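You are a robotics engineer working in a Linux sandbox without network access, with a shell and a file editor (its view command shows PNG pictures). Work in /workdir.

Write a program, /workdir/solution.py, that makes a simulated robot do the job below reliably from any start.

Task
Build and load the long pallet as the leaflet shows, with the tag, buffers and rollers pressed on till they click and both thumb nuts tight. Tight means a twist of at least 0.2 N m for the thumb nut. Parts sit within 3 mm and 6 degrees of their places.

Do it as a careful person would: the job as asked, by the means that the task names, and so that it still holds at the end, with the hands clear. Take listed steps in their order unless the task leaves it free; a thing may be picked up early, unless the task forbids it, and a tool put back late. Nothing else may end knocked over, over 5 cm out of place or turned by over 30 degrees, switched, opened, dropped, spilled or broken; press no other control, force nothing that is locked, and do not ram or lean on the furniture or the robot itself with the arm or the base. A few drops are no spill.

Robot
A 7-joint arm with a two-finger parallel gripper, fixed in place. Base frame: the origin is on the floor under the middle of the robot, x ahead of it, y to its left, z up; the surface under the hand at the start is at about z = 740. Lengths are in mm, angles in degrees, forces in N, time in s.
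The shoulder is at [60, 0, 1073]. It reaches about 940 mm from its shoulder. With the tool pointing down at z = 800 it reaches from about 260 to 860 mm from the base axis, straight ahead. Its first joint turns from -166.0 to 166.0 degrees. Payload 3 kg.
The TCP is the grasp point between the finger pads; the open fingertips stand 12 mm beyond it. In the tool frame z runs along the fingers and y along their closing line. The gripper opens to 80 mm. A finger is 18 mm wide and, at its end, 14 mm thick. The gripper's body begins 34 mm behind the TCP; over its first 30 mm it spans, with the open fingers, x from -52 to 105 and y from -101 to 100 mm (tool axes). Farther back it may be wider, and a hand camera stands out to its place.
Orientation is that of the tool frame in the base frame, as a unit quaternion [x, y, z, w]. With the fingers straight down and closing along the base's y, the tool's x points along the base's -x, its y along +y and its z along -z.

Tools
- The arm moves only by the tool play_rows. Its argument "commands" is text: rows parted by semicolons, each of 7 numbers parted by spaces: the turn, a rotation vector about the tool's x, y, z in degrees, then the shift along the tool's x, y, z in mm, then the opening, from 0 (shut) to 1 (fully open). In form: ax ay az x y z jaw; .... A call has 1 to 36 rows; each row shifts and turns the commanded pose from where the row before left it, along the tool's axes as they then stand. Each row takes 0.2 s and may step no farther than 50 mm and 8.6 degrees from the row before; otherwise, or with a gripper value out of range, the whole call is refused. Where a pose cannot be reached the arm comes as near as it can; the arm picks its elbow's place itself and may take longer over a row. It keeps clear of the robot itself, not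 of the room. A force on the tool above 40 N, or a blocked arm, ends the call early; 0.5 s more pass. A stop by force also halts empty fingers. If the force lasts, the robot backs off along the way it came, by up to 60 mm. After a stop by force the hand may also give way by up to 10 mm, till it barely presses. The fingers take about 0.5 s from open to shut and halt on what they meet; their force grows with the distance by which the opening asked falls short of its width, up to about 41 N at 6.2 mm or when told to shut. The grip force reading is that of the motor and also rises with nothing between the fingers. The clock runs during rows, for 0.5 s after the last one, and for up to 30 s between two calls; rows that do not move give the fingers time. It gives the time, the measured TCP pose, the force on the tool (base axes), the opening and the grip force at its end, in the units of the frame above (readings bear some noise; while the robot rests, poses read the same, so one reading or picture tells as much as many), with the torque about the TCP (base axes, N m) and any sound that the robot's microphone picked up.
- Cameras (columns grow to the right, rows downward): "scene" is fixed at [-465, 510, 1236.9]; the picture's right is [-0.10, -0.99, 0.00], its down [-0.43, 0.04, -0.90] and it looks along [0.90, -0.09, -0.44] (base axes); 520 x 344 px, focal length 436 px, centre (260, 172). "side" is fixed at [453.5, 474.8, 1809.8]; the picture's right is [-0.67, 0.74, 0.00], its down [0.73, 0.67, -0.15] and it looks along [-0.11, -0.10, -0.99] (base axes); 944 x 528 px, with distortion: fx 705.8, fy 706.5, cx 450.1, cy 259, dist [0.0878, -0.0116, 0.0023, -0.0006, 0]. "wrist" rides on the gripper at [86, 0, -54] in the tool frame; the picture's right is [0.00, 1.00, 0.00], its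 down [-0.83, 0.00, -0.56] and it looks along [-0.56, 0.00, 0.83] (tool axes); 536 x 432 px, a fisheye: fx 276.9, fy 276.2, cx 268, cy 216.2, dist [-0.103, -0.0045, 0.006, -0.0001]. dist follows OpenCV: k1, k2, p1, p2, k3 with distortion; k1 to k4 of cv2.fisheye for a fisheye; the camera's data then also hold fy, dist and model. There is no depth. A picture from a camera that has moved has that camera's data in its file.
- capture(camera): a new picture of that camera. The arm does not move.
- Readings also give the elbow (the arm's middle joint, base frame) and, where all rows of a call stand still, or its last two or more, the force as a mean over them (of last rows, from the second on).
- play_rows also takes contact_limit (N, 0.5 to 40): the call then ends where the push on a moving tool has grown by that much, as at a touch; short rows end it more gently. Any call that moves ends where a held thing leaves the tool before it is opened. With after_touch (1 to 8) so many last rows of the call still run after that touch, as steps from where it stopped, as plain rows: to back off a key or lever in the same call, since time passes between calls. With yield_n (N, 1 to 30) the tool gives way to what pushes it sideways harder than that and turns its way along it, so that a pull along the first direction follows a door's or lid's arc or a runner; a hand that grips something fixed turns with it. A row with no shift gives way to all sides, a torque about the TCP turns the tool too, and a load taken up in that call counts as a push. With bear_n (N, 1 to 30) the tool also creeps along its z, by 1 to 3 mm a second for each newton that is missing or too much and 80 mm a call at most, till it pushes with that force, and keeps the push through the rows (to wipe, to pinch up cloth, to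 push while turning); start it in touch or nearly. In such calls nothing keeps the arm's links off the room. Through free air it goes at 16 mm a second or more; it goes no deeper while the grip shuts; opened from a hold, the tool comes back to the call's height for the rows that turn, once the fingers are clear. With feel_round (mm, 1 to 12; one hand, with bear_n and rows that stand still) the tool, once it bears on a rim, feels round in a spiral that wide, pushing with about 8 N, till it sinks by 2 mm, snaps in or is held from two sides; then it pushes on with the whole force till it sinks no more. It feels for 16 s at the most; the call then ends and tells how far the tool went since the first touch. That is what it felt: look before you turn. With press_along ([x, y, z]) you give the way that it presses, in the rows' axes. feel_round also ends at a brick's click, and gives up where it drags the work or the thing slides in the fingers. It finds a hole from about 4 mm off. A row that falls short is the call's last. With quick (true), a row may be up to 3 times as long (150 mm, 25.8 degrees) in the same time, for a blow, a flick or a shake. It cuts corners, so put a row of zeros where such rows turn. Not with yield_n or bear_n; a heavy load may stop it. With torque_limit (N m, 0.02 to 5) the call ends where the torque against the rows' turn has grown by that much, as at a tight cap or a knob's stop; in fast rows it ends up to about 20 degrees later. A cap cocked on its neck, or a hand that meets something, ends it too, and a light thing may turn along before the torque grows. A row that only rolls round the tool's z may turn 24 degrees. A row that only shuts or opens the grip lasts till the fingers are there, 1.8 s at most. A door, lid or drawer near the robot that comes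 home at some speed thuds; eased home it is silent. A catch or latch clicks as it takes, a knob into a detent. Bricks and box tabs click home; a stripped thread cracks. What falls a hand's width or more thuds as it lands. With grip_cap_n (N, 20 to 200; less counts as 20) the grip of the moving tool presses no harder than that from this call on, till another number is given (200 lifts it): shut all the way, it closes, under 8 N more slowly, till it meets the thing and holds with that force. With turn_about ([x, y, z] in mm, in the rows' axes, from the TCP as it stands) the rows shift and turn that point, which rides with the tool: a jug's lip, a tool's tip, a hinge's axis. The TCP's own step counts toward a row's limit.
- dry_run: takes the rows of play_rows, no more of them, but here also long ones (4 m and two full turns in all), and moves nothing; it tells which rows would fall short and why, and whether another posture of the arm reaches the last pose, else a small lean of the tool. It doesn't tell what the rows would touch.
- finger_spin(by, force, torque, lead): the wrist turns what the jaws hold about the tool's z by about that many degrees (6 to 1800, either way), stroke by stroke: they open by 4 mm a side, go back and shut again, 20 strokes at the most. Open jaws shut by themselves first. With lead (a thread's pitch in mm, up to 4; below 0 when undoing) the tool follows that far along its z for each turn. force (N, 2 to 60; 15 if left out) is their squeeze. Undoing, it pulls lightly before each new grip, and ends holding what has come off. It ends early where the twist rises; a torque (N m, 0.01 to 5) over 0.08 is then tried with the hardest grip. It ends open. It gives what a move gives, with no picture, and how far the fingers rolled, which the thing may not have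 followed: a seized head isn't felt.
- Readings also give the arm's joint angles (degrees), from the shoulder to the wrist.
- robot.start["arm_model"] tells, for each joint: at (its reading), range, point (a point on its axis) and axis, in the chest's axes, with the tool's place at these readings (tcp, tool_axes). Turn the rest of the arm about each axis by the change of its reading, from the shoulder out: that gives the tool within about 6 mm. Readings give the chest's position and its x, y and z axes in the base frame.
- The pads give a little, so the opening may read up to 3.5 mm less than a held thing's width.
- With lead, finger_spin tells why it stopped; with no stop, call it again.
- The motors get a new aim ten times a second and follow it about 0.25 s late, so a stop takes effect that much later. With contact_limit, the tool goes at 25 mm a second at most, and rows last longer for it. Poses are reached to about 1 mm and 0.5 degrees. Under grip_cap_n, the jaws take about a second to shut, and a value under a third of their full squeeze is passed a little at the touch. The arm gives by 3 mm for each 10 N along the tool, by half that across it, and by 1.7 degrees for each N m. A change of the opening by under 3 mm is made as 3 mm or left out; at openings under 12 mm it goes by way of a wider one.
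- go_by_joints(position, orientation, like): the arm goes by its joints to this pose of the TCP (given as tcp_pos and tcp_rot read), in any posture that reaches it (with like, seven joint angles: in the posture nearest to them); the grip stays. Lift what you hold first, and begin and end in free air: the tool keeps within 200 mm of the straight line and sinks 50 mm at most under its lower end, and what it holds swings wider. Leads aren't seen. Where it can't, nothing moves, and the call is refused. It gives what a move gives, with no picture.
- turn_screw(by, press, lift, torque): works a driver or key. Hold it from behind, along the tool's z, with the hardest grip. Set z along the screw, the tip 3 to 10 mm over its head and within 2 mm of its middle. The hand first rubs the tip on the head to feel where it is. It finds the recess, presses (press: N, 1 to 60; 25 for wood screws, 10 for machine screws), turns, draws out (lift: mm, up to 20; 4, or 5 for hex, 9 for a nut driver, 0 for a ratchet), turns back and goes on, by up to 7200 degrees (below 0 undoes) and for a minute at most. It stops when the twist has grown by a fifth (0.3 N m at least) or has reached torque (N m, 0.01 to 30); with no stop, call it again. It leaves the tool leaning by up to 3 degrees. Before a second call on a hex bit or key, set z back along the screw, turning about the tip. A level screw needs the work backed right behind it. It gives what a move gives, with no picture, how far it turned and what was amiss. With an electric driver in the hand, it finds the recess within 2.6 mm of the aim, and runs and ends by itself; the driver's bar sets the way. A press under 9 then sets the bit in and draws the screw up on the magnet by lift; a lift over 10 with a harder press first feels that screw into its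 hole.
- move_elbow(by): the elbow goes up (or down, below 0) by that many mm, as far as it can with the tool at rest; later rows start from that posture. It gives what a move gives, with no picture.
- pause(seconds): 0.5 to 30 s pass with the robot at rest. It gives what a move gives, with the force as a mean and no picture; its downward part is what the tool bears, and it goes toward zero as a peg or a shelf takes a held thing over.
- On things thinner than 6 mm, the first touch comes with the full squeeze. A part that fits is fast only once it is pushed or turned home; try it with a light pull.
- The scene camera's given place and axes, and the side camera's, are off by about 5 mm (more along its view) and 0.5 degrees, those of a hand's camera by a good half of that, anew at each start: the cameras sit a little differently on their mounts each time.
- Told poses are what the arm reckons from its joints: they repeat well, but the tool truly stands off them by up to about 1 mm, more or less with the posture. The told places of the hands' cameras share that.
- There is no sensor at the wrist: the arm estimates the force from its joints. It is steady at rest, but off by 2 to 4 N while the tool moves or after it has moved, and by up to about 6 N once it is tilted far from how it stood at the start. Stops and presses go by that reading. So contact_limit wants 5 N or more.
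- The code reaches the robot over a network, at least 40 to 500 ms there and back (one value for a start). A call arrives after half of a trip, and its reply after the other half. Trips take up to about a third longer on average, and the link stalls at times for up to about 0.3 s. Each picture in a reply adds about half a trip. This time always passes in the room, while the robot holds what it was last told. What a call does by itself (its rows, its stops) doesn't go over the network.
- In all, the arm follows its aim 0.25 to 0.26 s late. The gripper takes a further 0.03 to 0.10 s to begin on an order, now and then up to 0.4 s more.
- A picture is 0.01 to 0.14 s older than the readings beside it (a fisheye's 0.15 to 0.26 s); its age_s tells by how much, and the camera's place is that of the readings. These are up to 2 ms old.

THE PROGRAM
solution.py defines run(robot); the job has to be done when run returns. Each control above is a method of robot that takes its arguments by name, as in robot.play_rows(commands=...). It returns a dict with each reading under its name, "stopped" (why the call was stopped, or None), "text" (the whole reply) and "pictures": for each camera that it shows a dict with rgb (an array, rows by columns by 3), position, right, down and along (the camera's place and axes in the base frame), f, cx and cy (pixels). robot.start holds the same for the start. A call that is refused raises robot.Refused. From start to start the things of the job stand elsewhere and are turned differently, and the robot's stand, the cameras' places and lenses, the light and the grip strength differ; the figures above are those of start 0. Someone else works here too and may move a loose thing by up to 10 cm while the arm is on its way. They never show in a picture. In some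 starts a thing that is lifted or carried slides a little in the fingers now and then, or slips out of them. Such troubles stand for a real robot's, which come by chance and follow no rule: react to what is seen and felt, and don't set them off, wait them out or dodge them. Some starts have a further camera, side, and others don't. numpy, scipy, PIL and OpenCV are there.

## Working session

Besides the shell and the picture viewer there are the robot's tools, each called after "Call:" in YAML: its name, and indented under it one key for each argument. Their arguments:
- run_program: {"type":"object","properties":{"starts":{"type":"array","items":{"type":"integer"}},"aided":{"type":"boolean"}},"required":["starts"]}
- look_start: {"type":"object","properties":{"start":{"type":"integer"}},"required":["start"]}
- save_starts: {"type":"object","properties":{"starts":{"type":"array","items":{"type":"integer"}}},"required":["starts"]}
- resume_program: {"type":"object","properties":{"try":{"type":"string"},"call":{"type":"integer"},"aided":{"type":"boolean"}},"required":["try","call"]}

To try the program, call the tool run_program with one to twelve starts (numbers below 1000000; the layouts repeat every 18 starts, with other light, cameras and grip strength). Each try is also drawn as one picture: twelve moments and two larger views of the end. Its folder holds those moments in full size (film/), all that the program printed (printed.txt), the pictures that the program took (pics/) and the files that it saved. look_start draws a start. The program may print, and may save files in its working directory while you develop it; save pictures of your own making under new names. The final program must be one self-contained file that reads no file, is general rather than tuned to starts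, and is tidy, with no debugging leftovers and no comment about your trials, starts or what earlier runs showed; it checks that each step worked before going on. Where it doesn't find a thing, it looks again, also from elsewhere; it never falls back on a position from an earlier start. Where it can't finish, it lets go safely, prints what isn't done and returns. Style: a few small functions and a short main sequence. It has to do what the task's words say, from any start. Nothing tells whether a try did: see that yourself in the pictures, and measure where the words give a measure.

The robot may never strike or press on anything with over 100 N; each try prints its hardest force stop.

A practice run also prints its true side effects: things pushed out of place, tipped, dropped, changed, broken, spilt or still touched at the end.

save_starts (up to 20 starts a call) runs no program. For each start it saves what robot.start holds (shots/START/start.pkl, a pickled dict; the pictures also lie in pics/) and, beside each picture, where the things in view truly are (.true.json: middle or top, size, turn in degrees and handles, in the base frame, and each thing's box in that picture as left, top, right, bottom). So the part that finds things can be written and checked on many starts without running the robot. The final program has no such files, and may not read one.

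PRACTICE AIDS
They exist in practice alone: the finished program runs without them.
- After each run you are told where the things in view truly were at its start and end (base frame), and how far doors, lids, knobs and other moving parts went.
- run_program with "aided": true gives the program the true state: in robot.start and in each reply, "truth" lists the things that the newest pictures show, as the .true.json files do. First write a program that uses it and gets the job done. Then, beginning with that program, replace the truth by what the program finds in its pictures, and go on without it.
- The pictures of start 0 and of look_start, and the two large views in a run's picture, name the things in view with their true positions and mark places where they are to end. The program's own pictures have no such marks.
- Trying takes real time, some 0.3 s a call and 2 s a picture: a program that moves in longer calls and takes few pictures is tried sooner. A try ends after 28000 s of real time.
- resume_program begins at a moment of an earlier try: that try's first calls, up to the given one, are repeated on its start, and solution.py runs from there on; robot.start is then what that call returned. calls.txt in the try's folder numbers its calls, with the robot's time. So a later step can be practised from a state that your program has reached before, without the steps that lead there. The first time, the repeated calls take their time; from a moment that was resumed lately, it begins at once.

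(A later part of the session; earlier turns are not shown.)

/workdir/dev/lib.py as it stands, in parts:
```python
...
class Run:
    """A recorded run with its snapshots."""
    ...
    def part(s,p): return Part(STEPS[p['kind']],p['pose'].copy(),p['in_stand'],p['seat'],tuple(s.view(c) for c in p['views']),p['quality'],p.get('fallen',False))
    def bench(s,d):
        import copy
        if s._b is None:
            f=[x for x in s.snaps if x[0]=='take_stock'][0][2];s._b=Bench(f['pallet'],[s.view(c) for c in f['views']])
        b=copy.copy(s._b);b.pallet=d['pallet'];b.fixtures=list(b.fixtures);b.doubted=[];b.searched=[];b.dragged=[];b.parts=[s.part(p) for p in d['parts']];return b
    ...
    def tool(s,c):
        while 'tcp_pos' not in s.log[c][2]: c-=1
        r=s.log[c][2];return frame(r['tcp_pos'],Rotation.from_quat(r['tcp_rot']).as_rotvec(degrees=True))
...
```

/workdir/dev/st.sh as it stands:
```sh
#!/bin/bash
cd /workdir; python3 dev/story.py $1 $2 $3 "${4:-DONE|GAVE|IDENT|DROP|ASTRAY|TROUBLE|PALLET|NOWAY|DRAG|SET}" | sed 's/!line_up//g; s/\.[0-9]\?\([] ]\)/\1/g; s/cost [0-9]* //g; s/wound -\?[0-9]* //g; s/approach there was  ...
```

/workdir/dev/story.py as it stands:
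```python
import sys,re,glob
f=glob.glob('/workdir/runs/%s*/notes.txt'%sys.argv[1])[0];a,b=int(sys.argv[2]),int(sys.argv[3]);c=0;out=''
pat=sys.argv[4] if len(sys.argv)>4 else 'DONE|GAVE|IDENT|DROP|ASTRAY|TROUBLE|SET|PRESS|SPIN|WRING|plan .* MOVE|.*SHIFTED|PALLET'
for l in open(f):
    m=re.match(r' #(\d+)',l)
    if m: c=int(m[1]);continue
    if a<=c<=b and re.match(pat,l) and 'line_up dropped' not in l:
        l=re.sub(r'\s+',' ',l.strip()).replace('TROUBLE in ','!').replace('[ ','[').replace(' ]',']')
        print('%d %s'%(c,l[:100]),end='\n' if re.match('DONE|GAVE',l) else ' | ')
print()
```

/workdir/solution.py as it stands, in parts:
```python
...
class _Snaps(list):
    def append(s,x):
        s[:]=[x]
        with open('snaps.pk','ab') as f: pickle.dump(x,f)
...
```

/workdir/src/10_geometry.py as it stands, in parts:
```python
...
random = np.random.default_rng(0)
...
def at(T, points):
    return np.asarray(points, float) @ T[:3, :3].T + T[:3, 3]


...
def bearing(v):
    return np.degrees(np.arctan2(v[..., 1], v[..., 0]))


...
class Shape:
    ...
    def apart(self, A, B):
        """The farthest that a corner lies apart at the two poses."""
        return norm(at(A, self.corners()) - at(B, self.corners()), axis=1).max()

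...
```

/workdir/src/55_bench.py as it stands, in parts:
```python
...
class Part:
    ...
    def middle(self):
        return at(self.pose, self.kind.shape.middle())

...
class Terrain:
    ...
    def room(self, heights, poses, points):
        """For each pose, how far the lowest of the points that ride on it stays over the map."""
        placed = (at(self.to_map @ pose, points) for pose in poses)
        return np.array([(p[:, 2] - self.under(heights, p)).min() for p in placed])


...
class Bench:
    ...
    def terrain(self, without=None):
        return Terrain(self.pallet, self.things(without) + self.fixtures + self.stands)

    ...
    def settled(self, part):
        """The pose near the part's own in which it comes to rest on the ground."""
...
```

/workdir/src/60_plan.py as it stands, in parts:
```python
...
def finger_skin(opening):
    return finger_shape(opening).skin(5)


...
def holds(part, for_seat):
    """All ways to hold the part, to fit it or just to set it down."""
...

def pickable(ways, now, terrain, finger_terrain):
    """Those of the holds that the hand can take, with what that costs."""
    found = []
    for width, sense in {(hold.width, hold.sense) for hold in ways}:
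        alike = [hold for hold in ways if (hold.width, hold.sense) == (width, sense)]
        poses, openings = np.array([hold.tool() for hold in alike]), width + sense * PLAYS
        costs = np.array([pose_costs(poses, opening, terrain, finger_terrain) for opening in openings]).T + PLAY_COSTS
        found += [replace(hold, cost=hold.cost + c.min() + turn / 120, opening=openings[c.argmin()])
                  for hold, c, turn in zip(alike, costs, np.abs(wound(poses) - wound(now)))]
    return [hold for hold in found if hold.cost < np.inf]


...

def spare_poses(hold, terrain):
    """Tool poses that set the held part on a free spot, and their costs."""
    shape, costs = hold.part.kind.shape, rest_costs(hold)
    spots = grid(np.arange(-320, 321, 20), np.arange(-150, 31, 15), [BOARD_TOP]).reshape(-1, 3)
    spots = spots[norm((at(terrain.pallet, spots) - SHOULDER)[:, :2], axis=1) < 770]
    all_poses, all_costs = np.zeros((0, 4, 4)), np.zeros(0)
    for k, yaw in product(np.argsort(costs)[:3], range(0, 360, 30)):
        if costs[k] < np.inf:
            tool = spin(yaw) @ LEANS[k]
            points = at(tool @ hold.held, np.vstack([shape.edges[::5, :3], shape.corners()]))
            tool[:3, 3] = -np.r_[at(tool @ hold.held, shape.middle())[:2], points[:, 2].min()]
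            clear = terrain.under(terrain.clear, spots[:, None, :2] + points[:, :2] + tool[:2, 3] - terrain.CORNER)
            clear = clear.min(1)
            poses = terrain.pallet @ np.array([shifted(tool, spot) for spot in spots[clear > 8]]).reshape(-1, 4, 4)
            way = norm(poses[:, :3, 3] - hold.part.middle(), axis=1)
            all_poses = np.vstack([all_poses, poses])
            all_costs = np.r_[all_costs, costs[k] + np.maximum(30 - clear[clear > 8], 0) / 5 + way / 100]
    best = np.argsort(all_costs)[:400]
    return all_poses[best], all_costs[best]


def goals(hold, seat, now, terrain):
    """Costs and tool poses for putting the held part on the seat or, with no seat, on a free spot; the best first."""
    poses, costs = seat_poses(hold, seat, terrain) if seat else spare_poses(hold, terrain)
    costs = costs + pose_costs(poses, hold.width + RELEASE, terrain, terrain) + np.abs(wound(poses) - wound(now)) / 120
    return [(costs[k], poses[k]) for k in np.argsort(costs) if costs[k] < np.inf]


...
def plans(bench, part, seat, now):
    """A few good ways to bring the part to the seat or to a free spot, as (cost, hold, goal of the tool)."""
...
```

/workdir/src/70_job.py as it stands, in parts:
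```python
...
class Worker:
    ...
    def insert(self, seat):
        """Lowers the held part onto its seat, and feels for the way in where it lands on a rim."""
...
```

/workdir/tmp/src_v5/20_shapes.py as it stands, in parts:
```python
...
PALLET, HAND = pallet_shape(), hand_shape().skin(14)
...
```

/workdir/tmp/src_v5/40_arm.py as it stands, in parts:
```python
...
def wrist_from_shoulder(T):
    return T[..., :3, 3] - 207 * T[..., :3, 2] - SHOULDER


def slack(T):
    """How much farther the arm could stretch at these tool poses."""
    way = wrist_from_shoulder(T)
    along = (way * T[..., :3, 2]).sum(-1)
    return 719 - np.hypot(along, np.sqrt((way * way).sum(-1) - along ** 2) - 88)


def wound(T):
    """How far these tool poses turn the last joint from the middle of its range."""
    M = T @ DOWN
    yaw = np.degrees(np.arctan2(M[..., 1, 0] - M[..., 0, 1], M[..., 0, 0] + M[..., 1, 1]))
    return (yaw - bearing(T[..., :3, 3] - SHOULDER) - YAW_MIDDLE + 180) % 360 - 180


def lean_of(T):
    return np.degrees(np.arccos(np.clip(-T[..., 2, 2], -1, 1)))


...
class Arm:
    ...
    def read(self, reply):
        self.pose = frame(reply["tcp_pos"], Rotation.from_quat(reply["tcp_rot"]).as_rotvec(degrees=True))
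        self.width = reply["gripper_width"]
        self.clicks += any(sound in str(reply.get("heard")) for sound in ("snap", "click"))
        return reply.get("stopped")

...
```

Call:
run_program:
  starts: [130,131,132,133,134,135]
  aided: true

```text
start 130: the program ran to its end; ended at 806 s after 498 calls; force stops 0; side effects: none; picture: runs/023_start130/film.png
truly, at the start (base frame, mm): dowel pin middle [501.0, 437.0, 765.0], turned -45.0 degrees; nest block middle [279.0, 831.0, 756.0], turned -44.0 degrees; terminal strip middle [180.0, 732.0, 756.0], turned -48.0 degrees; dowel pin middle [540.0, 398.0, 765.0], turned -45.0 degrees; nest block middle [228.0, 780.0, 756.0], turned -47.0 degrees; terminal strip middle [181.0, 591.0, 755.0], turned 89.0 degrees; sensor flag middle [537.0, 304.0, 768.0], turned -45.0 degrees; corner roller middle [582.0, 500.0, 755.0], turned -43.0 degrees; corner roller middle [422.0, 400.0, 755.0], turned -112.0 degrees; corner roller middle [344.0, 468.0, 755.0], turned 123.0 degrees; corner roller middle [545.0, 453.0, 755.0], turned -102.0 degrees; end buffer middle [587.0, 564.0, 757.0], turned 41.0 degrees; thumb nut middle [694.0, 402.0, 756.0], turned -31.0 degrees; end buffer middle [470.0, 326.0, 757.0], turned 149.0 degrees; thumb nut middle [511.0, 248.0, 753.0], turned 137.0 degrees; data tag middle [585.0, 352.0, 758.0], turned -45.0 degrees
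truly, at the end (base frame, mm): dowel pin middle [387.0, 672.0, 773.0], turned -21.0 degrees; nest block middle [390.0, 587.0, 774.0], turned -45.0 degrees; terminal strip middle [389.0, 588.0, 785.0], turned -45.0 degrees; dowel pin middle [346.0, 631.0, 773.0], turned -16.0 degrees; nest block middle [431.0, 629.0, 774.0], turned -45.0 degrees; terminal strip middle [431.0, 629.0, 785.0], turned 136.0 degrees; sensor flag middle [340.0, 594.0, 785.0], turned 135.0 degrees; corner roller middle [582.0, 500.0, 755.0], turned -43.0 degrees; corner roller middle [422.0, 400.0, 755.0], turned -112.0 degrees; corner roller middle [344.0, 468.0, 755.0], turned 123.0 degrees; corner roller middle [578.0, 402.0, 755.0], turned -98.0 degrees; end buffer middle [587.0, 564.0, 757.0], turned 41.0 degrees; thumb nut middle [475.0, 585.0, 793.0], turned -5.0 degrees; end buffer middle [470.0, 326.0, 757.0], turned 149.0 degrees; thumb nut middle [433.0, 544.0, 793.0], turned -102.0 degrees; data tag middle [586.0, 352.0, 758.0], turned -45.0 degrees
The pallet is built and loaded.

start 131: the program ran to its end; ended at 837 s after 496 calls; force stops 0; side effects: none; picture: runs/023_start131/film.png
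truly, at the start (base frame, mm): dowel pin middle [571.0, 366.0, 765.0], turned -45.0 degrees; nest block middle [367.0, 777.0, 756.0], turned -47.0 degrees; terminal strip middle [252.0, 559.0, 756.0], turned -54.0 degrees; dowel pin middle [610.0, 327.0, 765.0], turned -45.0 degrees; nest block middle [339.0, 729.0, 756.0], turned -45.0 degrees; terminal strip middle [127.0, 641.0, 755.0], turned -82.0 degrees; sensor flag middle [608.0, 233.0, 768.0], turned -45.0 degrees; corner roller middle [408.0, 397.0, 755.0], turned 45.0 degrees; corner roller middle [697.0, 414.0, 755.0], turned -45.0 degrees; corner roller middle [615.0, 410.0, 755.0], turned -45.0 degrees; corner roller middle [538.0, 327.0, 755.0], turned -25.0 degrees; end buffer middle [490.0, 317.0, 757.0], turned 51.0 degrees; thumb nut middle [566.0, 213.0, 756.0], turned -147.0 degrees; end buffer middle [562.0, 279.0, 757.0], turned -45.0 degrees; thumb nut middle [690.0, 190.0, 748.0], turned -32.0 degrees; data tag middle [656.0, 281.0, 758.0], turned -45.0 degrees
truly, at the end (base frame, mm): dowel pin middle [417.0, 561.0, 773.0], turned -26.0 degrees; nest block middle [460.0, 518.0, 774.0], turned -45.0 degrees; terminal strip middle [460.0, 518.0, 785.0], turned -45.0 degrees; dowel pin middle [458.0, 602.0, 773.0], turned -25.0 degrees; nest block middle [502.0, 558.0, 774.0], turned -45.0 degrees; terminal strip middle [501.0, 558.0, 785.0], turned -45.0 degrees; sensor flag middle [410.0, 523.0, 785.0], turned 135.0 degrees; corner roller middle [408.0, 397.0, 755.0], turned 45.0 degrees; corner roller middle [697.0, 414.0, 755.0], turned -45.0 degrees; corner roller middle [615.0, 410.0, 755.0], turned -45.0 degrees; corner roller middle [538.0, 327.0, 755.0], turned -25.0 degrees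; end buffer middle [490.0, 318.0, 757.0], turned 51.0 degrees; thumb nut middle [545.0, 514.0, 793.0], turned -126.0 degrees; end buffer middle [562.0, 279.0, 757.0], turned -45.0 degrees; thumb nut middle [504.0, 473.0, 793.0], turned 5.0 degrees; data tag middle [656.0, 281.0, 758.0], turned -45.0 degrees
The pallet is built and loaded.

start 132: the program ran to its end; ended at 806 s after 409 calls; force stops 1, the hardest at 40 N; side effects: none; picture: runs/023_start132/film.png
truly, at the start (base frame, mm): dowel pin middle [465.0, 402.0, 765.0], turned -45.0 degrees; nest block middle [255.0, 794.0, 756.0], turned 135.0 degrees; terminal strip middle [169.0, 551.0, 756.0], turned -56.0 degrees; dowel pin middle [504.0, 363.0, 765.0], turned -45.0 degrees; nest block middle [193.0, 745.0, 756.0], turned -47.0 degrees; terminal strip middle [91.0, 627.0, 756.0], turned 0.0 degrees; sensor flag middle [502.0, 269.0, 768.0], turned -45.0 degrees; corner roller middle [491.0, 465.0, 755.0], turned -38.0 degrees; corner roller middle [588.0, 434.0, 755.0], turned -78.0 degrees; corner roller middle [532.0, 446.0, 755.0], turned 109.0 degrees; corner roller middle [344.0, 407.0, 755.0], turned 8.0 degrees; end buffer middle [437.0, 354.0, 757.0], turned 122.0 degrees; thumb nut middle [456.0, 238.0, 749.0], turned 10.0 degrees; end buffer middle [411.0, 310.0, 757.0], turned -142.0 degrees; thumb nut middle [627.0, 209.0, 748.0], turned -36.0 degrees; data tag middle [550.0, 317.0, 758.0], turned -45.0 degrees
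truly, at the end (base frame, mm): dowel pin middle [311.0, 596.0, 773.0], turned 0.0 degrees; nest block middle [355.0, 552.0, 774.0], turned 135.0 degrees; terminal strip middle [355.0, 552.0, 785.0], turned -44.0 degrees; dowel pin middle [351.0, 637.0, 773.0], turned -19.0 degrees; nest block middle [395.0, 593.0, 774.0], turned -45.0 degrees; terminal strip middle [395.0, 594.0, 785.0], turned -45.0 degrees; sensor flag middle [304.0, 558.0, 785.0], turned -45.0 degrees; corner roller middle [491.0, 465.0, 755.0], turned -38.0 degrees; corner roller middle [588.0, 434.0, 755.0], turned -78.0 degrees; corner roller middle [532.0, 446.0, 755.0], turned 109.0 degrees; corner roller middle [344.0, 407.0, 755.0], turned 8.0 degrees; end buffer middle [437.0, 354.0, 757.0], turned 122.0 degrees; thumb nut middle [398.0, 508.0, 793.0], turned 38.0 degrees; end buffer middle [411.0, 310.0, 757.0], turned -142.0 degrees; thumb nut middle [439.0, 549.0, 793.0], turned -9.0 degrees; data tag middle [550.0, 317.0, 758.0], turned -45.0 degrees
The pallet is built and loaded.

start 133: the program ran to its end; ended at 709 s after 408 calls; force stops 0; side effects: none; picture: runs/023_start133/film.png
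truly, at the start (base frame, mm): nest block middle [138.0, 760.0, 756.0], turned -43.0 degrees; terminal strip middle [50.0, 501.0, 755.0], turned -130.0 degrees; nest block middle [87.0, 709.0, 756.0], turned -47.0 degrees; terminal strip middle [-50.0, 640.0, 756.0], turned 130.0 degrees; sensor flag middle [396.0, 233.0, 768.0], turned -45.0 degrees; corner roller middle [499.0, 418.0, 755.0], turned 41.0 degrees; corner roller middle [417.0, 522.0, 755.0], turned -10.0 degrees; corner roller middle [278.0, 377.0, 755.0], turned -76.0 degrees; corner roller middle [460.0, 430.0, 755.0], turned 139.0 degrees; end buffer middle [407.0, 392.0, 757.0], turned -62.0 degrees; thumb nut middle [547.0, 327.0, 756.0], turned -31.0 degrees; end buffer middle [330.0, 279.0, 757.0], turned -127.0 degrees; thumb nut middle [516.0, 254.0, 748.0], turned 22.0 degrees; data tag middle [444.0, 281.0, 758.0], turned -45.0 degrees; long pallet plate middle [269.0, 537.0, 769.0], turned -45.0 degrees; pallet kit board middle [244.0, 513.0, 751.0], turned -45.0 degrees
truly, at the end (base frame, mm): dowel pin middle [205.0, 561.0, 773.0], turned -22.0 degrees; nest block middle [249.0, 517.0, 774.0], turned -45.0 degrees; terminal strip middle [248.0, 517.0, 785.0], turned -45.0 degrees; dowel pin middle [245.0, 602.0, 773.0], turned -11.0 degrees; nest block middle [289.0, 558.0, 774.0], turned -45.0 degrees; terminal strip middle [288.0, 558.0, 785.0], turned 135.0 degrees; sensor flag middle [198.0, 523.0, 785.0], turned 135.0 degrees; corner roller middle [499.0, 418.0, 755.0], turned 41.0 degrees; corner roller middle [417.0, 522.0, 755.0], turned -10.0 degrees; corner roller middle [278.0, 377.0, 755.0], turned -76.0 degrees; corner roller middle [460.0, 430.0, 755.0], turned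 139.0 degrees; end buffer middle [407.0, 392.0, 757.0], turned -62.0 degrees; thumb nut middle [333.0, 514.0, 793.0], turned 1.0 degrees; end buffer middle [330.0, 279.0, 757.0], turned -127.0 degrees; thumb nut middle [292.0, 473.0, 793.0], turned 49.0 degrees; data tag middle [444.0, 281.0, 758.0], turned -45.0 degrees
The pallet is built and loaded.

start 134: the program ran to its end; ended at 1015 s after 580 calls; force stops 0; side effects: none; picture: runs/023_start134/film.png
truly, at the start (base frame, mm): dowel pin middle [501.0, 366.0, 765.0], turned -45.0 degrees; nest block middle [279.0, 760.0, 756.0], turned -44.0 degrees; terminal strip middle [81.0, 681.0, 756.0], turned 149.0 degrees; dowel pin middle [540.0, 327.0, 765.0], turned -45.0 degrees; nest block middle [228.0, 709.0, 756.0], turned -47.0 degrees; terminal strip middle [158.0, 539.0, 754.0], turned -61.0 degrees; sensor flag middle [537.0, 233.0, 768.0], turned -45.0 degrees; corner roller middle [337.0, 406.0, 755.0], turned 21.0 degrees; corner roller middle [481.0, 602.0, 755.0], turned -104.0 degrees; corner roller middle [574.0, 455.0, 755.0], turned -79.0 degrees; corner roller middle [629.0, 426.0, 755.0], turned -155.0 degrees; end buffer middle [435.0, 327.0, 757.0], turned -9.0 degrees; thumb nut middle [679.0, 399.0, 756.0], turned 160.0 degrees; end buffer middle [491.0, 279.0, 757.0], turned -45.0 degrees; thumb nut middle [557.0, 191.0, 756.0], turned 129.0 degrees; data tag middle [585.0, 281.0, 758.0], turned -45.0 degrees
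truly, at the end (base frame, mm): dowel pin middle [387.0, 602.0, 773.0], turned -24.0 degrees; nest block middle [279.0, 760.0, 756.0], turned -44.0 degrees; terminal strip middle [81.0, 681.0, 756.0], turned 149.0 degrees; dowel pin middle [346.0, 561.0, 773.0], turned -11.0 degrees; nest block middle [228.0, 709.0, 756.0], turned -47.0 degrees; terminal strip middle [157.0, 539.0, 754.0], turned -61.0 degrees; sensor flag middle [321.0, 477.0, 757.0], turned -99.0 degrees; corner roller middle [337.0, 406.0, 755.0], turned 21.0 degrees; corner roller middle [481.0, 603.0, 755.0], turned -104.0 degrees; corner roller middle [574.0, 455.0, 755.0], turned -79.0 degrees; corner roller middle [629.0, 426.0, 755.0], turned -155.0 degrees; end buffer middle [435.0, 327.0, 757.0], turned -9.0 degrees; thumb nut middle [679.0, 399.0, 756.0], turned 160.0 degrees; end buffer middle [491.0, 279.0, 757.0], turned -45.0 degrees; thumb nut middle [557.0, 191.0, 756.0], turned 129.0 degrees; data tag middle [585.0, 281.0, 758.0], turned -45.0 degrees
Stopped: the part would not sit properly.
Not done: flag, nest block, nest block, thumb nut, thumb nut, blue strip, orange strip.

start 135: the program ran to its end; ended at 988 s after 497 calls; force stops 0; side effects: none; picture: runs/023_start135/film.png
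truly, at the start (base frame, mm): dowel pin middle [607.0, 402.0, 765.0], turned -45.0 degrees; nest block middle [385.0, 795.0, 756.0], turned -43.0 degrees; terminal strip middle [211.0, 690.0, 756.0], turned -134.0 degrees; dowel pin middle [646.0, 363.0, 765.0], turned -45.0 degrees; nest block middle [330.0, 689.0, 756.0], turned -140.0 degrees; terminal strip middle [288.0, 543.0, 754.0], turned 49.0 degrees; sensor flag middle [643.0, 269.0, 768.0], turned -45.0 degrees; corner roller middle [707.0, 516.0, 755.0], turned 118.0 degrees; corner roller middle [674.0, 487.0, 755.0], turned -82.0 degrees; corner roller middle [605.0, 349.0, 755.0], turned 142.0 degrees; corner roller middle [665.0, 396.0, 755.0], turned 95.0 degrees; end buffer middle [431.0, 441.0, 757.0], turned -26.0 degrees; thumb nut middle [754.0, 405.0, 756.0], turned 110.0 degrees; end buffer middle [530.0, 418.0, 757.0], turned 98.0 degrees; thumb nut middle [712.0, 200.0, 748.0], turned -87.0 degrees; data tag middle [692.0, 317.0, 758.0], turned -45.0 degrees
truly, at the end (base frame, mm): dowel pin middle [452.0, 597.0, 773.0], turned -30.0 degrees; nest block middle [496.0, 553.0, 774.0], turned -45.0 degrees; terminal strip middle [496.0, 554.0, 785.0], turned -45.0 degrees; dowel pin middle [493.0, 637.0, 773.0], turned 168.0 degrees; nest block middle [536.0, 593.0, 774.0], turned -45.0 degrees; terminal strip middle [536.0, 593.0, 785.0], turned 135.0 degrees; sensor flag middle [445.0, 559.0, 785.0], turned -45.0 degrees; corner roller middle [707.0, 516.0, 755.0], turned 118.0 degrees; corner roller middle [674.0, 487.0, 755.0], turned -82.0 degrees; corner roller middle [605.0, 349.0, 755.0], turned 142.0 degrees; corner roller middle [665.0, 396.0, 755.0], turned 95.0 degrees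; end buffer middle [431.0, 441.0, 757.0], turned -26.0 degrees; thumb nut middle [539.0, 508.0, 793.0], turned 128.0 degrees; end buffer middle [530.0, 418.0, 757.0], turned 98.0 degrees; thumb nut middle [580.0, 549.0, 793.0], turned -51.0 degrees; data tag middle [692.0, 317.0, 758.0], turned -45.0 degrees
The pallet is built and loaded.
```

```bash
cd /workdir; for s in 130 131 132 133 135; do echo "== $s"; dev/st.sh 023_start$s 0 2000 | cut -c1-1100; done; echo == 134; dev/st.sh 023_start134 0 2000 | cut -c1-2600
```

```text
== 130
 +flag  +dowel  +dowel 107 DROP knocked flag (-40, -60, 0) | 142 IDENT roller [35 26 13] tilt 56 trust 0.23 | 148 IDENT roller [264 -28 -10] tilt 0 trust 0.69 | 148 !seats KNOCKED OUT ['flag'] | 148 !approach it was not found | 185 IDENT roller [264 -28 -10] tilt 0 trust 0.64 | 191 IDENT flag [44 24 9] tilt 89 trust 0.73 | 206 SET DOWN [179 0 -7] | 221 SET DOWN [179 0 -7] | 235 SET DOWN [180 -1 -7] | 249 SET DOWN [180 0 -7] | 264 SET DOWN [180 0 -7] | 277 SET DOWN [200 -120 -7] | 293 SET DOWN [119 -120 -7] | 310 SET DOWN [119 -120 -6] |  +flag  +block 368 SET DOWN [-199 -14 -8] |  +block  +nut 424 SET DOWN [200 -104 -6] |  +nut  +blue strip  +orange strip  
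== 131
 +flag  +dowel  +dowel 108 DROP knocked flag (-40, -60, 0) | 137 !seats KNOCKED OUT ['flag'] | 137 !approach it was not found | 172 IDENT flag [44 4 9] tilt 90 trust 0.66 | 182  the part slipped out of the fingers | 217 IDENT flag [28 -34 9] tilt 90 trust 0.61 |  +flag 257 SET DOWN [-239 14 -9] |  +block 292 !pick the arm did not get through (it fell short) | 337 !pick the arm did not get through (it fell short) | 384 SET DOWN [-239 15 -8] |  +block  +nut  +nut  +blue strip  +orange strip  
== 132
 +flag  +dowel  +dowel 124 DROP knocked dowel (-62, -29, -10) | 153 !seats KNOCKED OUT ['dowel'] | 153 !approach it was not found | 188 IDENT dowel [13 -15 4] tilt 89 trust 0.57 | 201 SET DOWN [-39 -121 -13] | 233 SET DOWN [40 -119 -13] |  +dowel  +block 289 SET DOWN [-239 15 -9] |  +block  +nut  +nut  +blue strip  +orange strip  
== 133
 +flag  +dowel  +dowel 90 DROP knocked flag (-40, -60, 0) | 119 !seats KNOCKED OUT ['flag'] | 119 !approach it was not found | 154 IDENT flag [37 -13 9] tilt 89 trust 0.59 | 169 SET DOWN [-41 -120 -7] | 185 SET DOWN [20 -119 -7] |  +flag 212 !pick the fingers met something on their way down | 247 IDENT block [-274 -49 -9] tilt 0 trust 0.53 | 254 IDENT block [314 -69 8] tilt 168 trust 0.07 | 261 IDENT block [-240 -51 7] tilt 133 trust 0.23 | 267 IDENT block [-54 -76 36] tilt 77 trust 0.13 |  +block  +block  +nut  +nut  +blue strip  +orange strip  
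== 135
 +flag  +dowel  +dowel 112 DROP knocked dowel (-62, 29, -10) | 141 !seats KNOCKED OUT ['flag', 'dowel'] | 141 !approach it was not found | 176 IDENT flag [-12 -47 1] tilt 89 trust 0.31 | 182 IDENT flag [-41 -61 20] tilt 8 trust 0.58 | 188 IDENT dowel [-9 -42 2] tilt 88 trust 0.59 | 188 NOWAY dowel [-9 -42 2] | 207 SET DOWN [159 -119 -14] | 210 !approach it was not where it had been seen | 245 IDENT flag [164 -118 -5] tilt 89 trust 0.31 | 251 IDENT flag [-39 -59 19] tilt 1 trust 0.44 | 257 IDENT dowel [158 -119 -13] tilt 89 trust 0.47 | 263 IDENT dowel [-60 -30 11] tilt 7 trust 0.00 | 269 IDENT dowel [-45 -42 6] tilt 86 trust 0.22 |  +flag  +dowel  +block 343 !pick the fingers did not close on it | 380 IDENT block [-261 -10 -9] tilt 0 trust 0.56 |  +block  +nut  +nut  +blue strip  +orange strip  
== 134
 +flag  +dowel  +dowel 102 DROP knocked flag (-40, -60, 0) | 131 !seats KNOCKED OUT ['flag'] | 131 !approach it was not found | 166 IDENT flag [-24 -6 9] tilt 89 trust 0.70 | 180 SET DOWN [-18 -104 -8] | 192 SET DOWN [-19 -104 -7] | 204 SET DOWN [-20 -104 -7] | 219 SET DOWN [-20 -105 -7] | 231 SET DOWN [-19 -105 -7] | 246 SET DOWN [-21 -104 -7] | 261 SET DOWN [-19 -105 -7] | 276 SET DOWN [-20 -105 -7] | 290 SET DOWN [-18 -105 -7] | 305 SET DOWN [-20 -105 -7] | 317 SET DOWN [-19 -103 -7] | 332 SET DOWN [-20 -106 -7] | 346 SET DOWN [-19 -104 -7] | 360 SET DOWN [-20 -104 -7] | 373 SET DOWN [-19 -104 -7] | 388 SET DOWN [-19 -105 -7] | 403 SET DOWN [-20 -105 -7] | 418 SET DOWN [-20 -105 -7] | 433 SET DOWN [-19 -104 -7] | 447 SET DOWN [-20 -105 -7] | 459 SET DOWN [-19 -105 -7] | 474 SET DOWN [-20 -105 -7] | 489 SET DOWN [-20 -104 -7] | 504 SET DOWN [-20 -105 -7] | 519 SET DOWN [-19 -104 -7] | 533 SET DOWN [-20 -105 -7] | 548 SET DOWN [-19 -105 -8] | 563 SET DOWN [-20 -104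 -7] | 578 SET DOWN [-19 -105 -8] |  
```

```bash
cd /workdir; grep -v '^ #' runs/023_start134/notes.txt | sed -n '/IDENT flag/,$p' | head -40; grep -n '' runs/023_start134/notes.txt | sed -n '/#180 /,/#205 /p' | cut -c1-200; cat tmp/r3.py; cat dev/lib.py | head -70
```

```text
IDENT flag at [-24.7  -6.9   9.4] tilt 89 trust 0.70
plan flag MOVE cost 0.9 lean 0 wound -2 open 19 at [-24.7  -6.9   9.4] tilt 89
examined [-0.09  0.07 -0.01] tilt 89
plan flag MOVE cost 0.0 lean 0 wound -2 open 19 at [-24.8  -7.    9.4] tilt 89
SET DOWN at [ -18.9 -104.7   -8.3]
plan flag MOVE cost 0.0 lean 0 wound 28 open 19 at [ -18.9 -104.7   -8.3] tilt 89
examined [-0.35 -0.08  0.65] tilt 89
plan flag MOVE cost 0.0 lean 0 wound 29 open 19 at [ -19.1 -105.    -7.7] tilt 89
SET DOWN at [ -19.7 -104.9   -7.9]
plan flag MOVE cost 0.0 lean 0 wound 29 open 19 at [ -19.7 -104.9   -7.9] tilt 89
examined [-0.43 -0.11  0.2 ] tilt 89
plan flag MOVE cost 0.0 lean 0 wound 29 open 19 at [ -19.9 -105.3   -7.7] tilt 89
SET DOWN at [ -20.1 -104.9   -7.7]
plan flag MOVE cost 0.0 lean 0 wound 29 open 19 at [ -20.1 -104.9   -7.7] tilt 90
examined [-0.31 -0.18 -0.01] tilt 89
plan flag MOVE cost 0.0 lean 0 wound 29 open 19 at [ -20.2 -105.2   -7.7] tilt 89
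SET DOWN at [ -20.2 -105.4   -7.9]
plan flag MOVE cost 0.0 lean 0 wound 28 open 19 at [ -20.2 -105.4   -7.9] tilt 89
examined [ 1.22 -1.29  0.19] tilt 89
plan flag MOVE cost 0.0 lean 0 wound 29 open 19 at [ -18.4 -105.4   -7.7] tilt 89
SET DOWN at [ -19.1 -105.    -7.9]
plan flag MOVE cost 0.0 lean 0 wound 28 open 19 at [ -19.1 -105.    -7.9] tilt 90
examined [-1.05  0.83  0.21] tilt 90
plan flag MOVE cost 0.0 lean 0 wound 29 open 19 at [ -20.4 -105.1   -7.7] tilt 90
SET DOWN at [ -21.1 -104.9   -7.8]
plan flag MOVE cost 0.0 lean 0 wound 28 open 19 at [ -21.1 -104.9   -7.8] tilt 89
examined [-0.56  0.41  0.09] tilt 89
plan flag MOVE cost 0.0 lean 0 wound 28 open 19 at [ -21.8 -105.    -7.7] tilt 89
SET DOWN at [ -19.8 -105.1   -7.7]
plan flag MOVE cost 0.0 lean 0 wound 29 open 19 at [ -19.8 -105.1   -7.7] tilt 89
examined [ 0.38 -0.08 -0.  ] tilt 89
plan flag MOVE cost 0.0 lean 0 wound 29 open 19 at [ -19.5 -104.9   -7.7] tilt 89
SET DOWN at [ -20.3 -105.    -7.9]
plan flag MOVE cost 0.0 lean 0 wound 28 open 19 at [ -20.3 -105.    -7.9] tilt 90
examined [ 0.75 -1.3   0.2 ] tilt 90
plan flag MOVE cost 0.0 lean 0 wound 29 open 19 at [ -18.8 -105.4   -7.7] tilt 90
SET DOWN at [ -18.9 -105.7   -7.9]
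plan flag MOVE cost 0.0 lean 0 wound 29 open 19 at [ -18.9 -105.7   -7.9] tilt 90
examined [-1.54  0.88  0.2 ] tilt 90
plan flag MOVE cost 0.0 lean 0 wound 29 open 19 at [ -20.7 -106.1   -7.7] tilt 90
216: #180 play 4  t 329.8 [323.5, 476.7, 805.3] F [0.3, 0.2, 1.8] w 10.4  
217:SET DOWN at [ -18.9 -104.7   -8.3]
218: #181 dry_ 2  t None None F None w None  {'every row is in reach': ''}
219:plan flag MOVE cost 0.0 lean 0 wound 28 open 19 at [ -18.9 -104.7   -8.3] tilt 89
220: #182 play 2  t 332.1 [322.9, 476.7, 794.2] F [0.5, 0.7, 4.2] w 19.4  
221: #183 capture
222:examined [-0.35 -0.08  0.65] tilt 89
223: #184 dry_ 2  t None None F None w None  {'every row is in reach': ''}
224:plan flag MOVE cost 0.0 lean 0 wound 29 open 19 at [ -19.1 -105.    -7.7] tilt 89
225: #185 play 2  t 334.9 [323.4, 476.4, 784.9] F [-0.2, 2.0, 2.8] w 19.4  
226: #186 play 5 contact_limit=8 t 336.8 [323.6, 476.9, 764.3] F [0.3, 0.6, 2.5] w 19.4  
227: #187 play 2  t 338.1 [323.3, 476.5, 763.6] F [-0.1, -0.2, 1.7] w 4.4  
228: #188 play 6  t 340.1 [322.9, 476.6, 788.6] F [-0.4, 0.1, 2.6] w 4.4  
229: #189 play 4  t 345.7 [322.6, 477.3, 775.4] F [0.4, -0.1, 1.9] w 4.4  
230: #190 play 9 contact_limit=6 t 347.9 [322.9, 477.0, 763.4] F [-1.5, 0.0, 2.1] w 4.4 row 7: changed by as much as was asked 
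231: #191 play 2  t 349.6 [322.9, 477.0, 763.4] F [-1.3, 0.4, 1.8] w 10.4  
232: #192 play 4  t 351.2 [322.7, 476.7, 798.4] F [1.0, 0.8, 1.8] w 10.4  
233:SET DOWN at [ -19.7 -104.9   -7.9]
234: #193 dry_ 2  t None None F None w None  {'every row is in reach': ''}
235:plan flag MOVE cost 0.0 lean 0 wound 29 open 19 at [ -19.7 -104.9   -7.9] tilt 89
236: #194 play 2  t 353.5 [322.4, 476.9, 795.2] F [-0.7, -1.0, 1.4] w 18.4  
237: #195 capture
238:examined [-0.43 -0.11  0.2 ] tilt 89
239: #196 dry_ 2  t None None F None w None  {'every row is in reach': ''}
240:plan flag MOVE cost 0.0 lean 0 wound 29 open 19 at [ -19.9 -105.3   -7.7] tilt 89
241: #197 play 2  t 356.5 [322.4, 477.1, 785.0] F [-0.2, 0.1, 2.5] w 18.4  
242: #198 play 5 contact_limit=8 t 358.3 [322.3, 477.7, 764.1] F [0.3, 0.0, 3.8] w 18.4  
243: #199 play 2  t 359.7 [322.3, 477.7, 763.8] F [0.2, 0.1, 3.8] w 4.4  
244: #200 play 6  t 361.7 [322.0, 477.5, 788.8] F [-0.5, -0.6, 2.3] w 4.4  
245: #201 play 4  t 367.4 [322.4, 477.8, 775.9] F [-0.2, 0.3, 2.3] w 4.4  
246: #202 play 9 contact_limit=6 t 369.5 [322.2, 477.8, 763.8] F [-0.6, -0.8, 2.2] w 4.4 row 7: changed by as much as was asked 
247: #203 play 2  t 370.8 [322.2, 477.8, 763.8] F [-0.3, -0.7, 1.9] w 10.4  
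248: #204 play 4  t 372.4 [322.6, 477.3, 798.7] F [-0.4, 0.5, 0.5] w 10.4  
249:SET DOWN at [ -20.1 -104.9   -7.7]
250: #205 dry_ 2  t None None F None w None  {'every row is in reach': ''}
import sys; sys.path.insert(0,'/workdir/dev')
from lib import *
name=sys.argv[1];R=Run(name);P=true_pallet(R.start);last=None
for c in range(int(sys.argv[3]),min(int(sys.argv[4]),len(R.log))):
    t=[(*at(inv(P),x['centre']).round(),x['tilt']) for x in R.log[c][2].get('truth') or [] if sys.argv[2] in x['name']]
    t=sorted(t,key=lambda x:x[1])
    if t and (last is None or len(t)==len(last) and np.abs(np.array(t)-last).max()>2): print(c,np.array(t).astype(int).tolist());last=np.array(t)
import glob,pickle,json,sys,time,os
exec(compile(''.join(open(f).read() for f in sorted(glob.glob('/workdir/src/*.py'))),'sol','exec'))
from cam import tagframe
np.set_printoptions(suppress=True,linewidth=200,precision=2)
def true_pallet(i):
    o,R=tagframe(i%18);return frame(o+R@[-305,57,765],(0,0,-45))
def truth(i):
    T={}
    for c in ['side','wrist','scene']:
        for t in json.load(open(f'/workdir/shots/{i%18}/pics/000_{c}.true.json'))['things']: T[(t['name'],tuple(t['centre']))]=t
    return [t for t in T.values() if 'board' not in t['name']]
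def overlay(v,items,k=3,gain=1.3):
    im=cv2.resize(cv2.convertScaleAbs(v.rgb[:,:,::-1],alpha=gain),None,fx=k,fy=k,interpolation=cv2.INTER_CUBIC)
    for sh,P in items:
        T=inv(v.eye)@P;e=sh.seen_edges(inv(T)[:3,3]);q=at(T,e[:,:3]);q=q[v.shows(q)]
        for p in v.pixels(q): cv2.circle(im,tuple(int(round(x)) for x in ((p+.5)*k-.5)*8),5,(0,255,0),-1,cv2.LINE_AA,3)
    return im
def look_at(arm,p):
    r=arm.robot; arm.robot=type('R',(),{'capture':lambda s,**k:{'pictures':{'wrist':p}}})()
    v=arm.look(); arm.robot=r; return v
class Fake:
    def __init__(s,log): s.start=log[0][2]; s.log=log; s.i=0
    def __getattr__(s,n):
        def f(**k): s.i+=1; return s.log[s.i][2]
        return f
def replay(run):
    log=pickle.load(open(glob.glob('/workdir/runs/%s*/log.pkl'%run)[0],'rb'))
    arm=Arm(Fake(log));pallet=calibrate(arm,find_pallet(arm))[0]
    def view(c):
        while not log[c][2].get('pictures'): c+=1
        k=c
        while 'tcp_pos' not in log[k][2]: k-=1
        arm.read(log[k][2]); return look_at(arm,log[c][2]['pictures']['wrist'])
    return pallet,view,arm
def pickles(f):
    out=[]
    with open(f,'rb') as h:
        while True:
            try: out.append(pickle.load(h))
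            except Exception: return out
_PICS={}
def raw(run,c):
    if run not in _PICS:
        d=glob.glob('/workdir/runs/%s*'%run)[0]
        caps=[int(l.split()[0]) for l in open(d+'/calls.txt') if l.strip().endswith('capture')]
        fs=sorted(glob.glob(d+'/pics/*_wrist.png'),key=lambda f:int(os.path.basename(f).split('_')[0]))
        _PICS[run]=dict(zip([0]+caps,fs))
    f=_PICS[run][c];p=json.load(open(f[:-3]+'json'));p['rgb']=cv2.imread(f)[:,:,::-1];return p
class Run:
    """A recorded run with its snapshots."""
    def __init__(s,name):
        d=glob.glob('/workdir/runs/%s*'%name)[0];s.name=os.path.basename(d)
        if os.path.exists(d+'/log.pk'): s.log=pickles(d+'/log.pk');S=pickles(d+'/snaps.pk')
        else: s.log=pickle.load(open(d+('/slim.pkl' if os.path.exists(d+'/slim.pkl') else '/log.pkl'),'rb'));S=pickle.load(open(d+'/snaps.pkl','rb'))
        s.start=int(s.name.split('start')[1])
        s.looks={x[1]:x[2:] for x in S if x[0]=='look'};s.snaps=[x for x in S if x[0]!='look'];s._b=None;s._v={}
    def view(s,c):
        if c not in s._v:
            corr,mount,w=s.looks[c];corr=s.looks[max(s.looks)][0];v=View(raw(s.name,c),corr);v.tool=v.told@inv(mount);v.covers=[(finger_shape(w,1.5),v.tool)];v.call=c;s._v[c]=v
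        return s._v[c]
    def part(s,p): return Part(STEPS[p['kind']],p['pose'].copy(),p['in_stand'],p['seat'],tuple(s.view(c) for c in p['views']),p['quality'],p.get('fallen',False))
    def bench(s,d):
        import copy
        if s._b is None:
            f=[x for x in s.snaps if x[0]=='take_stock'][0][2];s._b=Bench(f['pallet'],[s.view(c) for c in f['views']])
        b=copy.copy(s._b);b.pallet=d['pallet'];b.fixtures=list(b.fixtures);b.doubted=[];b.searched=[];b.dragged=[];b.parts=[s.part(p) for p in d['parts']];return b
    def of(s,name): return [x[2] for x in s.snaps if x[0]==name]
    def true(s,c,name=''):
        """Things in view at that call, in the true pallet frame of the start."""
        for k in range(c,max(c-4,0),-1):
```

```bash
cd /workdir; cat > tmp/g1.py <<'EOF'
import sys; sys.path.insert(0,'/workdir/dev')
from lib import *
R=Run(sys.argv[1]);c=int(sys.argv[2])
d=[x[2] for x in R.snaps if x[0]=='choose' and x[1]>=c][1]
b=R.bench(d);part=b.parts[d['idx'][0]];seat=d['seat'];now=d['now']
print(part.kind.name,at(inv(b.pallet),part.middle()),(inv(b.pallet)@part.pose)[:3,:3],seat)
ways=list(holds(part,True));print(len(ways),'holds for seat')
pk=pickable(ways,now,b.terrain(),b.terrain(without=part));print(len(pk),'pickable',sorted({int(lean_of(h.tool())) for h in pk}))
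around=b.terrain(without=part)
ok=[h for h in ways if goals(h,seat,now,around)];print(len(ok),'have goals; leans at pick',sorted({int(lean_of(h.tool())) for h in ok}))
for h in ok[:30]:
    T=h.tool()[None];t=b.terrain()
    print(int(lean_of(T)[0]),'slack',slack(T).round(),'wound',wound(T).round(),'wrist',norm(wrist_from_shoulder(T)[:,:2],axis=1).round(),'hand',t.room(t.wide,T,HAND).round(1),'fing',around.room(around.near,T,finger_skin(10)).round(1))
_,hold,_=min(plans(b,part,None,now),key=first)
b.parts.remove(part);t0=time.time()
G=goals(hold,None,now,b.terrain());print(len(G))
opts=[]
for cost,goal in G:
    if all(hold.part.kind.shape.apart(goal,o)>25 for o in opts):
        opts.append(goal);p=replace(hold.part,pose=goal@hold.held);p.pose=b.settled(p)
        on=[c for c,_,_ in plans(b,p,seat,goal)]
        print(len(opts),round(cost,1),at(inv(b.pallet),p.middle()).round(),int(bearing((inv(b.pallet)@p.pose)[:3,2])),round(min(on,default=-1),1),end=' | ')
        if len(opts)>60: break
print(time.time()-t0)
EOF
python3 tmp/g1.py 023_start134 183 | cut -c1-2500
```

```text
flag [ -19.72 -104.93   -7.88] [[-0.  0.  1.]
 [ 0. -1.  0.]
 [ 1.  0.  0.]] (-40, -60, 0)
36 holds for seat
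7 pickable [19, 24, 29, 34]
10 have goals; leans at pick [49, 54, 59]
59 slack [243.] wound [30.] wrist [525.] hand [-42.9] fing [2.3]
59 slack [244.] wound [30.] wrist [525.] hand [-39.4] fing [5.8]
54 slack [248.] wound [30.] wrist [525.] hand [-34.7] fing [2.3]
54 slack [250.] wound [30.] wrist [525.] hand [-31.2] fing [5.8]
49 slack [253.] wound [30.] wrist [524.] hand [-26.1] fing [2.3]
49 slack [254.] wound [30.] wrist [524.] hand [-22.6] fing [5.8]
54 slack [248.] wound [-150.] wrist [525.] hand [-3.] fing [2.3]
54 slack [250.] wound [-150.] wrist [525.] hand [0.5] fing [5.8]
59 slack [243.] wound [-150.] wrist [525.] hand [-8.8] fing [2.3]
59 slack [244.] wound [-150.] wrist [525.] hand [-5.3] fing [5.8]
315
1 0.1 [ -20. -105.   -8.] 0 -1 | 2 0.4 [  20. -105.   -8.] 0 -1 | 3 0.7 [   0. -120.   -8.] -60 -1 | 4 0.9 [ -60. -120.   -8.] 59 -1 | 5 0.9 [  40. -120.   -8.] 30 -1 | 6 1.2 [ -80. -120.   -8.] -60 -1 | 7 1.2 [-120. -120.   -8.] 30 -1 | 8 1.2 [-100. -105.   -8.] 0 -1 | 9 1.2 [  20. -120.   -8.] -89 -1 | 10 1.2 [  60. -120.   -8.] -60 -1 | 11 1.3 [-100. -135.   -8.] 0 -1 | 12 1.3 [  80. -120.   -8.] 30 -1 | 13 1.4 [  20. -135.   -8.] 0 -1 | 14 1.5 [-160. -105.   -8.] 0 -1 | 15 1.5 [ -60. -105.   -8.] -29 -1 | 16 1.6 [-100. -120.   -8.] 90 -1 | 17 1.6 [ 100. -120.   -8.] -60 -1 | 18 1.6 [ -40. -120.   -8.] 0 -1 | 19 1.7 [-180.  -90.   -8.] 0 -1 | 20 1.7 [-180. -120.   -8.] 0 -1 | 21 1.8 [-140. -120.   -8.] -60 -1 | 22 1.9 [-200. -105.   -8.] 30 -1 | 23 2.0 [-200.  -75.   -8.] 30 -1 | 24 2.0 [-180.  -60.   -8.] 0 -1 | 25 2.1 [180. -75.  -8.] -29 -1 | 26 2.1 [-220.  -90.   -8.] 30 -1 | 27 2.2 [180. -45.  -8.] -29 -1 | 28 2.2 [-180. -105.   -8.] 90 -1 | 29 2.6 [-160.  -90.   -8.] -89 -1 | 30 2.6 [  40. -105.   -8.] -150 -1 | 31 2.7 [-200.  -90.   -8.] -89 -1 | 32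 3.0 [-180.  -75.   -8.] -119 -1 | 33 3.1 [180. -60.  -8.] 59 -1 | 34 3.4 [   0. -105.   -8.] -180 -1 | 35 3.6 [-160. -120.   -8.] 120 -1 | 36 3.8 [ 120. -120.   -8.] 90 -1 | 37 4.0 [-120. -105.   -8.] -150 -1 | 38 4.1 [ -40. -105.   -8.] -150 -1 | 39 4.1 [  0. -90.  -8.] 0 -1 | 40 4.1 [ 100. -105.   -8.] -180 -1 | 41 4.1 [ -60. -135.   -8.] -150 -1 | 42 4.2 [ 100. -135.   -8.] -180 -1 | 43 4.5 [-220.  -75.   -8.] -150 -1 | 44 4.6 [-140. -105.   -8.] 120 -1 | 45 4.6 [-220. -105.   -8.] -150 -1 | 46 5.0 [  40. -135.   -8.] -180 -1 | 47 5.1 [-160.  -75.   -8.] 120 -1 | 4.609707355499268
```

```bash
cd /workdir; cat > tmp/g2.py <<'EOF'
import sys; sys.path.insert(0,'/workdir/dev')
from lib import *
import inspect
src=open('/workdir/src/60_plan.py').read();a=src.index('def spare_poses');exec(src[a:src.index('def goals')].replace('[:400]',''))
R=Run(sys.argv[1]);c=int(sys.argv[2])
d=[x[2] for x in R.snaps if x[0]=='choose' and x[1]>=c][1]
b=R.bench(d);part=b.parts[d['idx'][0]];seat=d['seat'];now=d['now']
_,hold,_=min(plans(b,part,None,now),key=first)
b.parts.remove(part);t0=time.time()
G=goals(hold,None,now,b.terrain());print(len(G),time.time()-t0)
n=0
for k in random.permutation(len(G))[:200]:
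        cost,goal=G[k];p=replace(hold.part,pose=goal@hold.held);p.pose=b.settled(p)
        on=[c for c,_,_ in plans(b,p,seat,goal)]
        if on: n+=1;print(k,round(cost,1),at(inv(b.pallet),p.middle()).round(),int(bearing((inv(b.pallet)@p.pose)[:3,2])),round(min(on,default=-1),1),end=' | ')
print(n,time.time()-t0)
EOF
python3 tmp/g2.py 023_start134 183 | cut -c1-1800;  python3 tmp/g2.py 023_start130 208 | cut -c1-1800; grep -B12 -A3 'did not get' runs/023_start131/notes.txt | cut -c1-220 | head -50
```

```text
315 0.1217031478881836
43 1.5 [ -60. -120.   -8.] -119 19.6 | 96 1.9 [ 100. -120.   -8.] -89 20.8 | 53 1.6 [  40. -120.   -8.] -119 19.7 | 3 17.859739780426025
332 0.11514043807983398
218 2.2 [ 300. -135.   -8.] 0 20.7 | 208 2.1 [ 100. -120.   -8.] -90 20.6 | 212 2.1 [ 300. -120.   -8.] 0 20.7 | 202 2.0 [ 300. -105.   -8.] 0 20.8 | 248 2.7 [ 120. -120.   -8.] -120 19.8 | 5 18.18771719932556
 #282 dry_ 2  t None None F None w None  {'every row is in reach': ''}
plan nest block MOVE cost 2.3 lean 20 wound -70 open 47 at [-249.3   90.1   -9.2] tilt 0
 #283 play 2  t 502.5 [370.6, 779.6, 799.5] F [0.0, -1.6, -1.1] w 46.8  
 #284 play 2  t 503.6 [370.6, 779.7, 799.6] F [0.1, -1.6, -0.9] w 46.8  
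 #285 play 2  t 504.7 [370.9, 781.0, 799.0] F [-0.1, -2.2, 0.1] w 46.8  
 #286 play 2  t 505.7 [370.9, 780.9, 798.8] F [-0.2, -2.2, 0.3] w 46.8  
 #287 play 5 contact_limit=8 t 507.4 [370.5, 779.7, 776.7] F [-0.5, 0.4, 1.3] w 46.8  
 #288 play 6 contact_limit=6 t 509.3 [371.1, 779.9, 774.8] F [-0.6, -3.1, 7.5] w 46.9  
 #289 play 2  t 510.4 [371.1, 779.9, 774.8] F [0.2, -1.3, 4.6] w 46.8  
 #290 play 3  t 511.7 [371.1, 780.0, 774.8] F [0.2, -1.0, 4.0] w 46.8  
 #291 play 2  t 512.8 [371.1, 780.3, 774.8] F [-0.9, -3.0, 9.8] w 46.8  
 #292 play 3  t 514.1 [371.1, 780.4, 774.6] F [-1.0, -3.0, 9.7] w 46.9  
TROUBLE in pick the arm did not get through (it fell short)
 #293 play 4  t 515.6 [370.7, 780.1, 804.3] F [0.6, -1.5, -0.7] w 46.8  
 #294 play 3  t 516.9 [370.5, 780.1, 804.2] F [0.6, -1.5, -0.8] w 46.8  
 #295 play 2  t 518.0 [371.5, 780.8, 809.5] F [0.5, -0.9, -1.0] w 46.8  
--
 #327 dry_ 2  t None None F None w None  {'every row is in reach': ''}
plan nest block MOVE cost 2.3 lean 20 wound 109 open 47 at [-249.6   90.2   -9.2] tilt 0
 #328 play 2  t 572.1 [370.5, 781.2, 798.3] F [1.1, -2.1, 2.2] w 46.8  
 #329 play 2  t 573.2 [370.7, 781.1, 798.5] F [1.1, -2.0, 2.1] w 46.8  
 #330 play 2  t 574.3 [371.3, 779.7, 798.6] F [-0.1, -2.8, -0.1] w 46.8  
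 #331 play 2  t 575.4 [370.5, 780.9, 798.5] F [0.6, -1.2, -0.1] w 46.8  
 #332 play 5 contact_limit=8 t 577.0 [370.5, 781.0, 776.8] F [0.8, -1.6, 0.2] w 46.8  
 #333 play 6 contact_limit=6 t 578.9 [371.0, 781.1, 774.6] F [1.3, -3.0, 4.7] w 46.6  
 #334 play 2  t 580.0 [371.0, 781.2, 774.5] F [1.3, -2.4, 4.5] w 46.8  
 #335 play 3  t 581.3 [371.0, 781.2, 774.5] F [1.4, -2.5, 5.1] w 46.8  
 #336 play 2  t 582.4 [370.9, 781.0, 774.4] F [1.7, -3.8, 8.2] w 46.4  
 #337 play 3  t 583.7 [370.9, 780.9, 774.4] F [1.4, -3.8, 7.7] w 46.4  
TROUBLE in pick the arm did not get through (it fell short)
 #338 play 4  t 585.2 [370.5, 779.4, 803.8] F [1.2, -1.3, -1.3] w 46.8  
 #339 play 3  t 586.5 [370.4, 779.5, 803.7] F [1.0, -1.2, -1.2] w 46.8  
 #340 play 2  t 587.5 [370.1, 781.4, 809.7] F [2.8, -0.2, 0.5] w 46.8  
```

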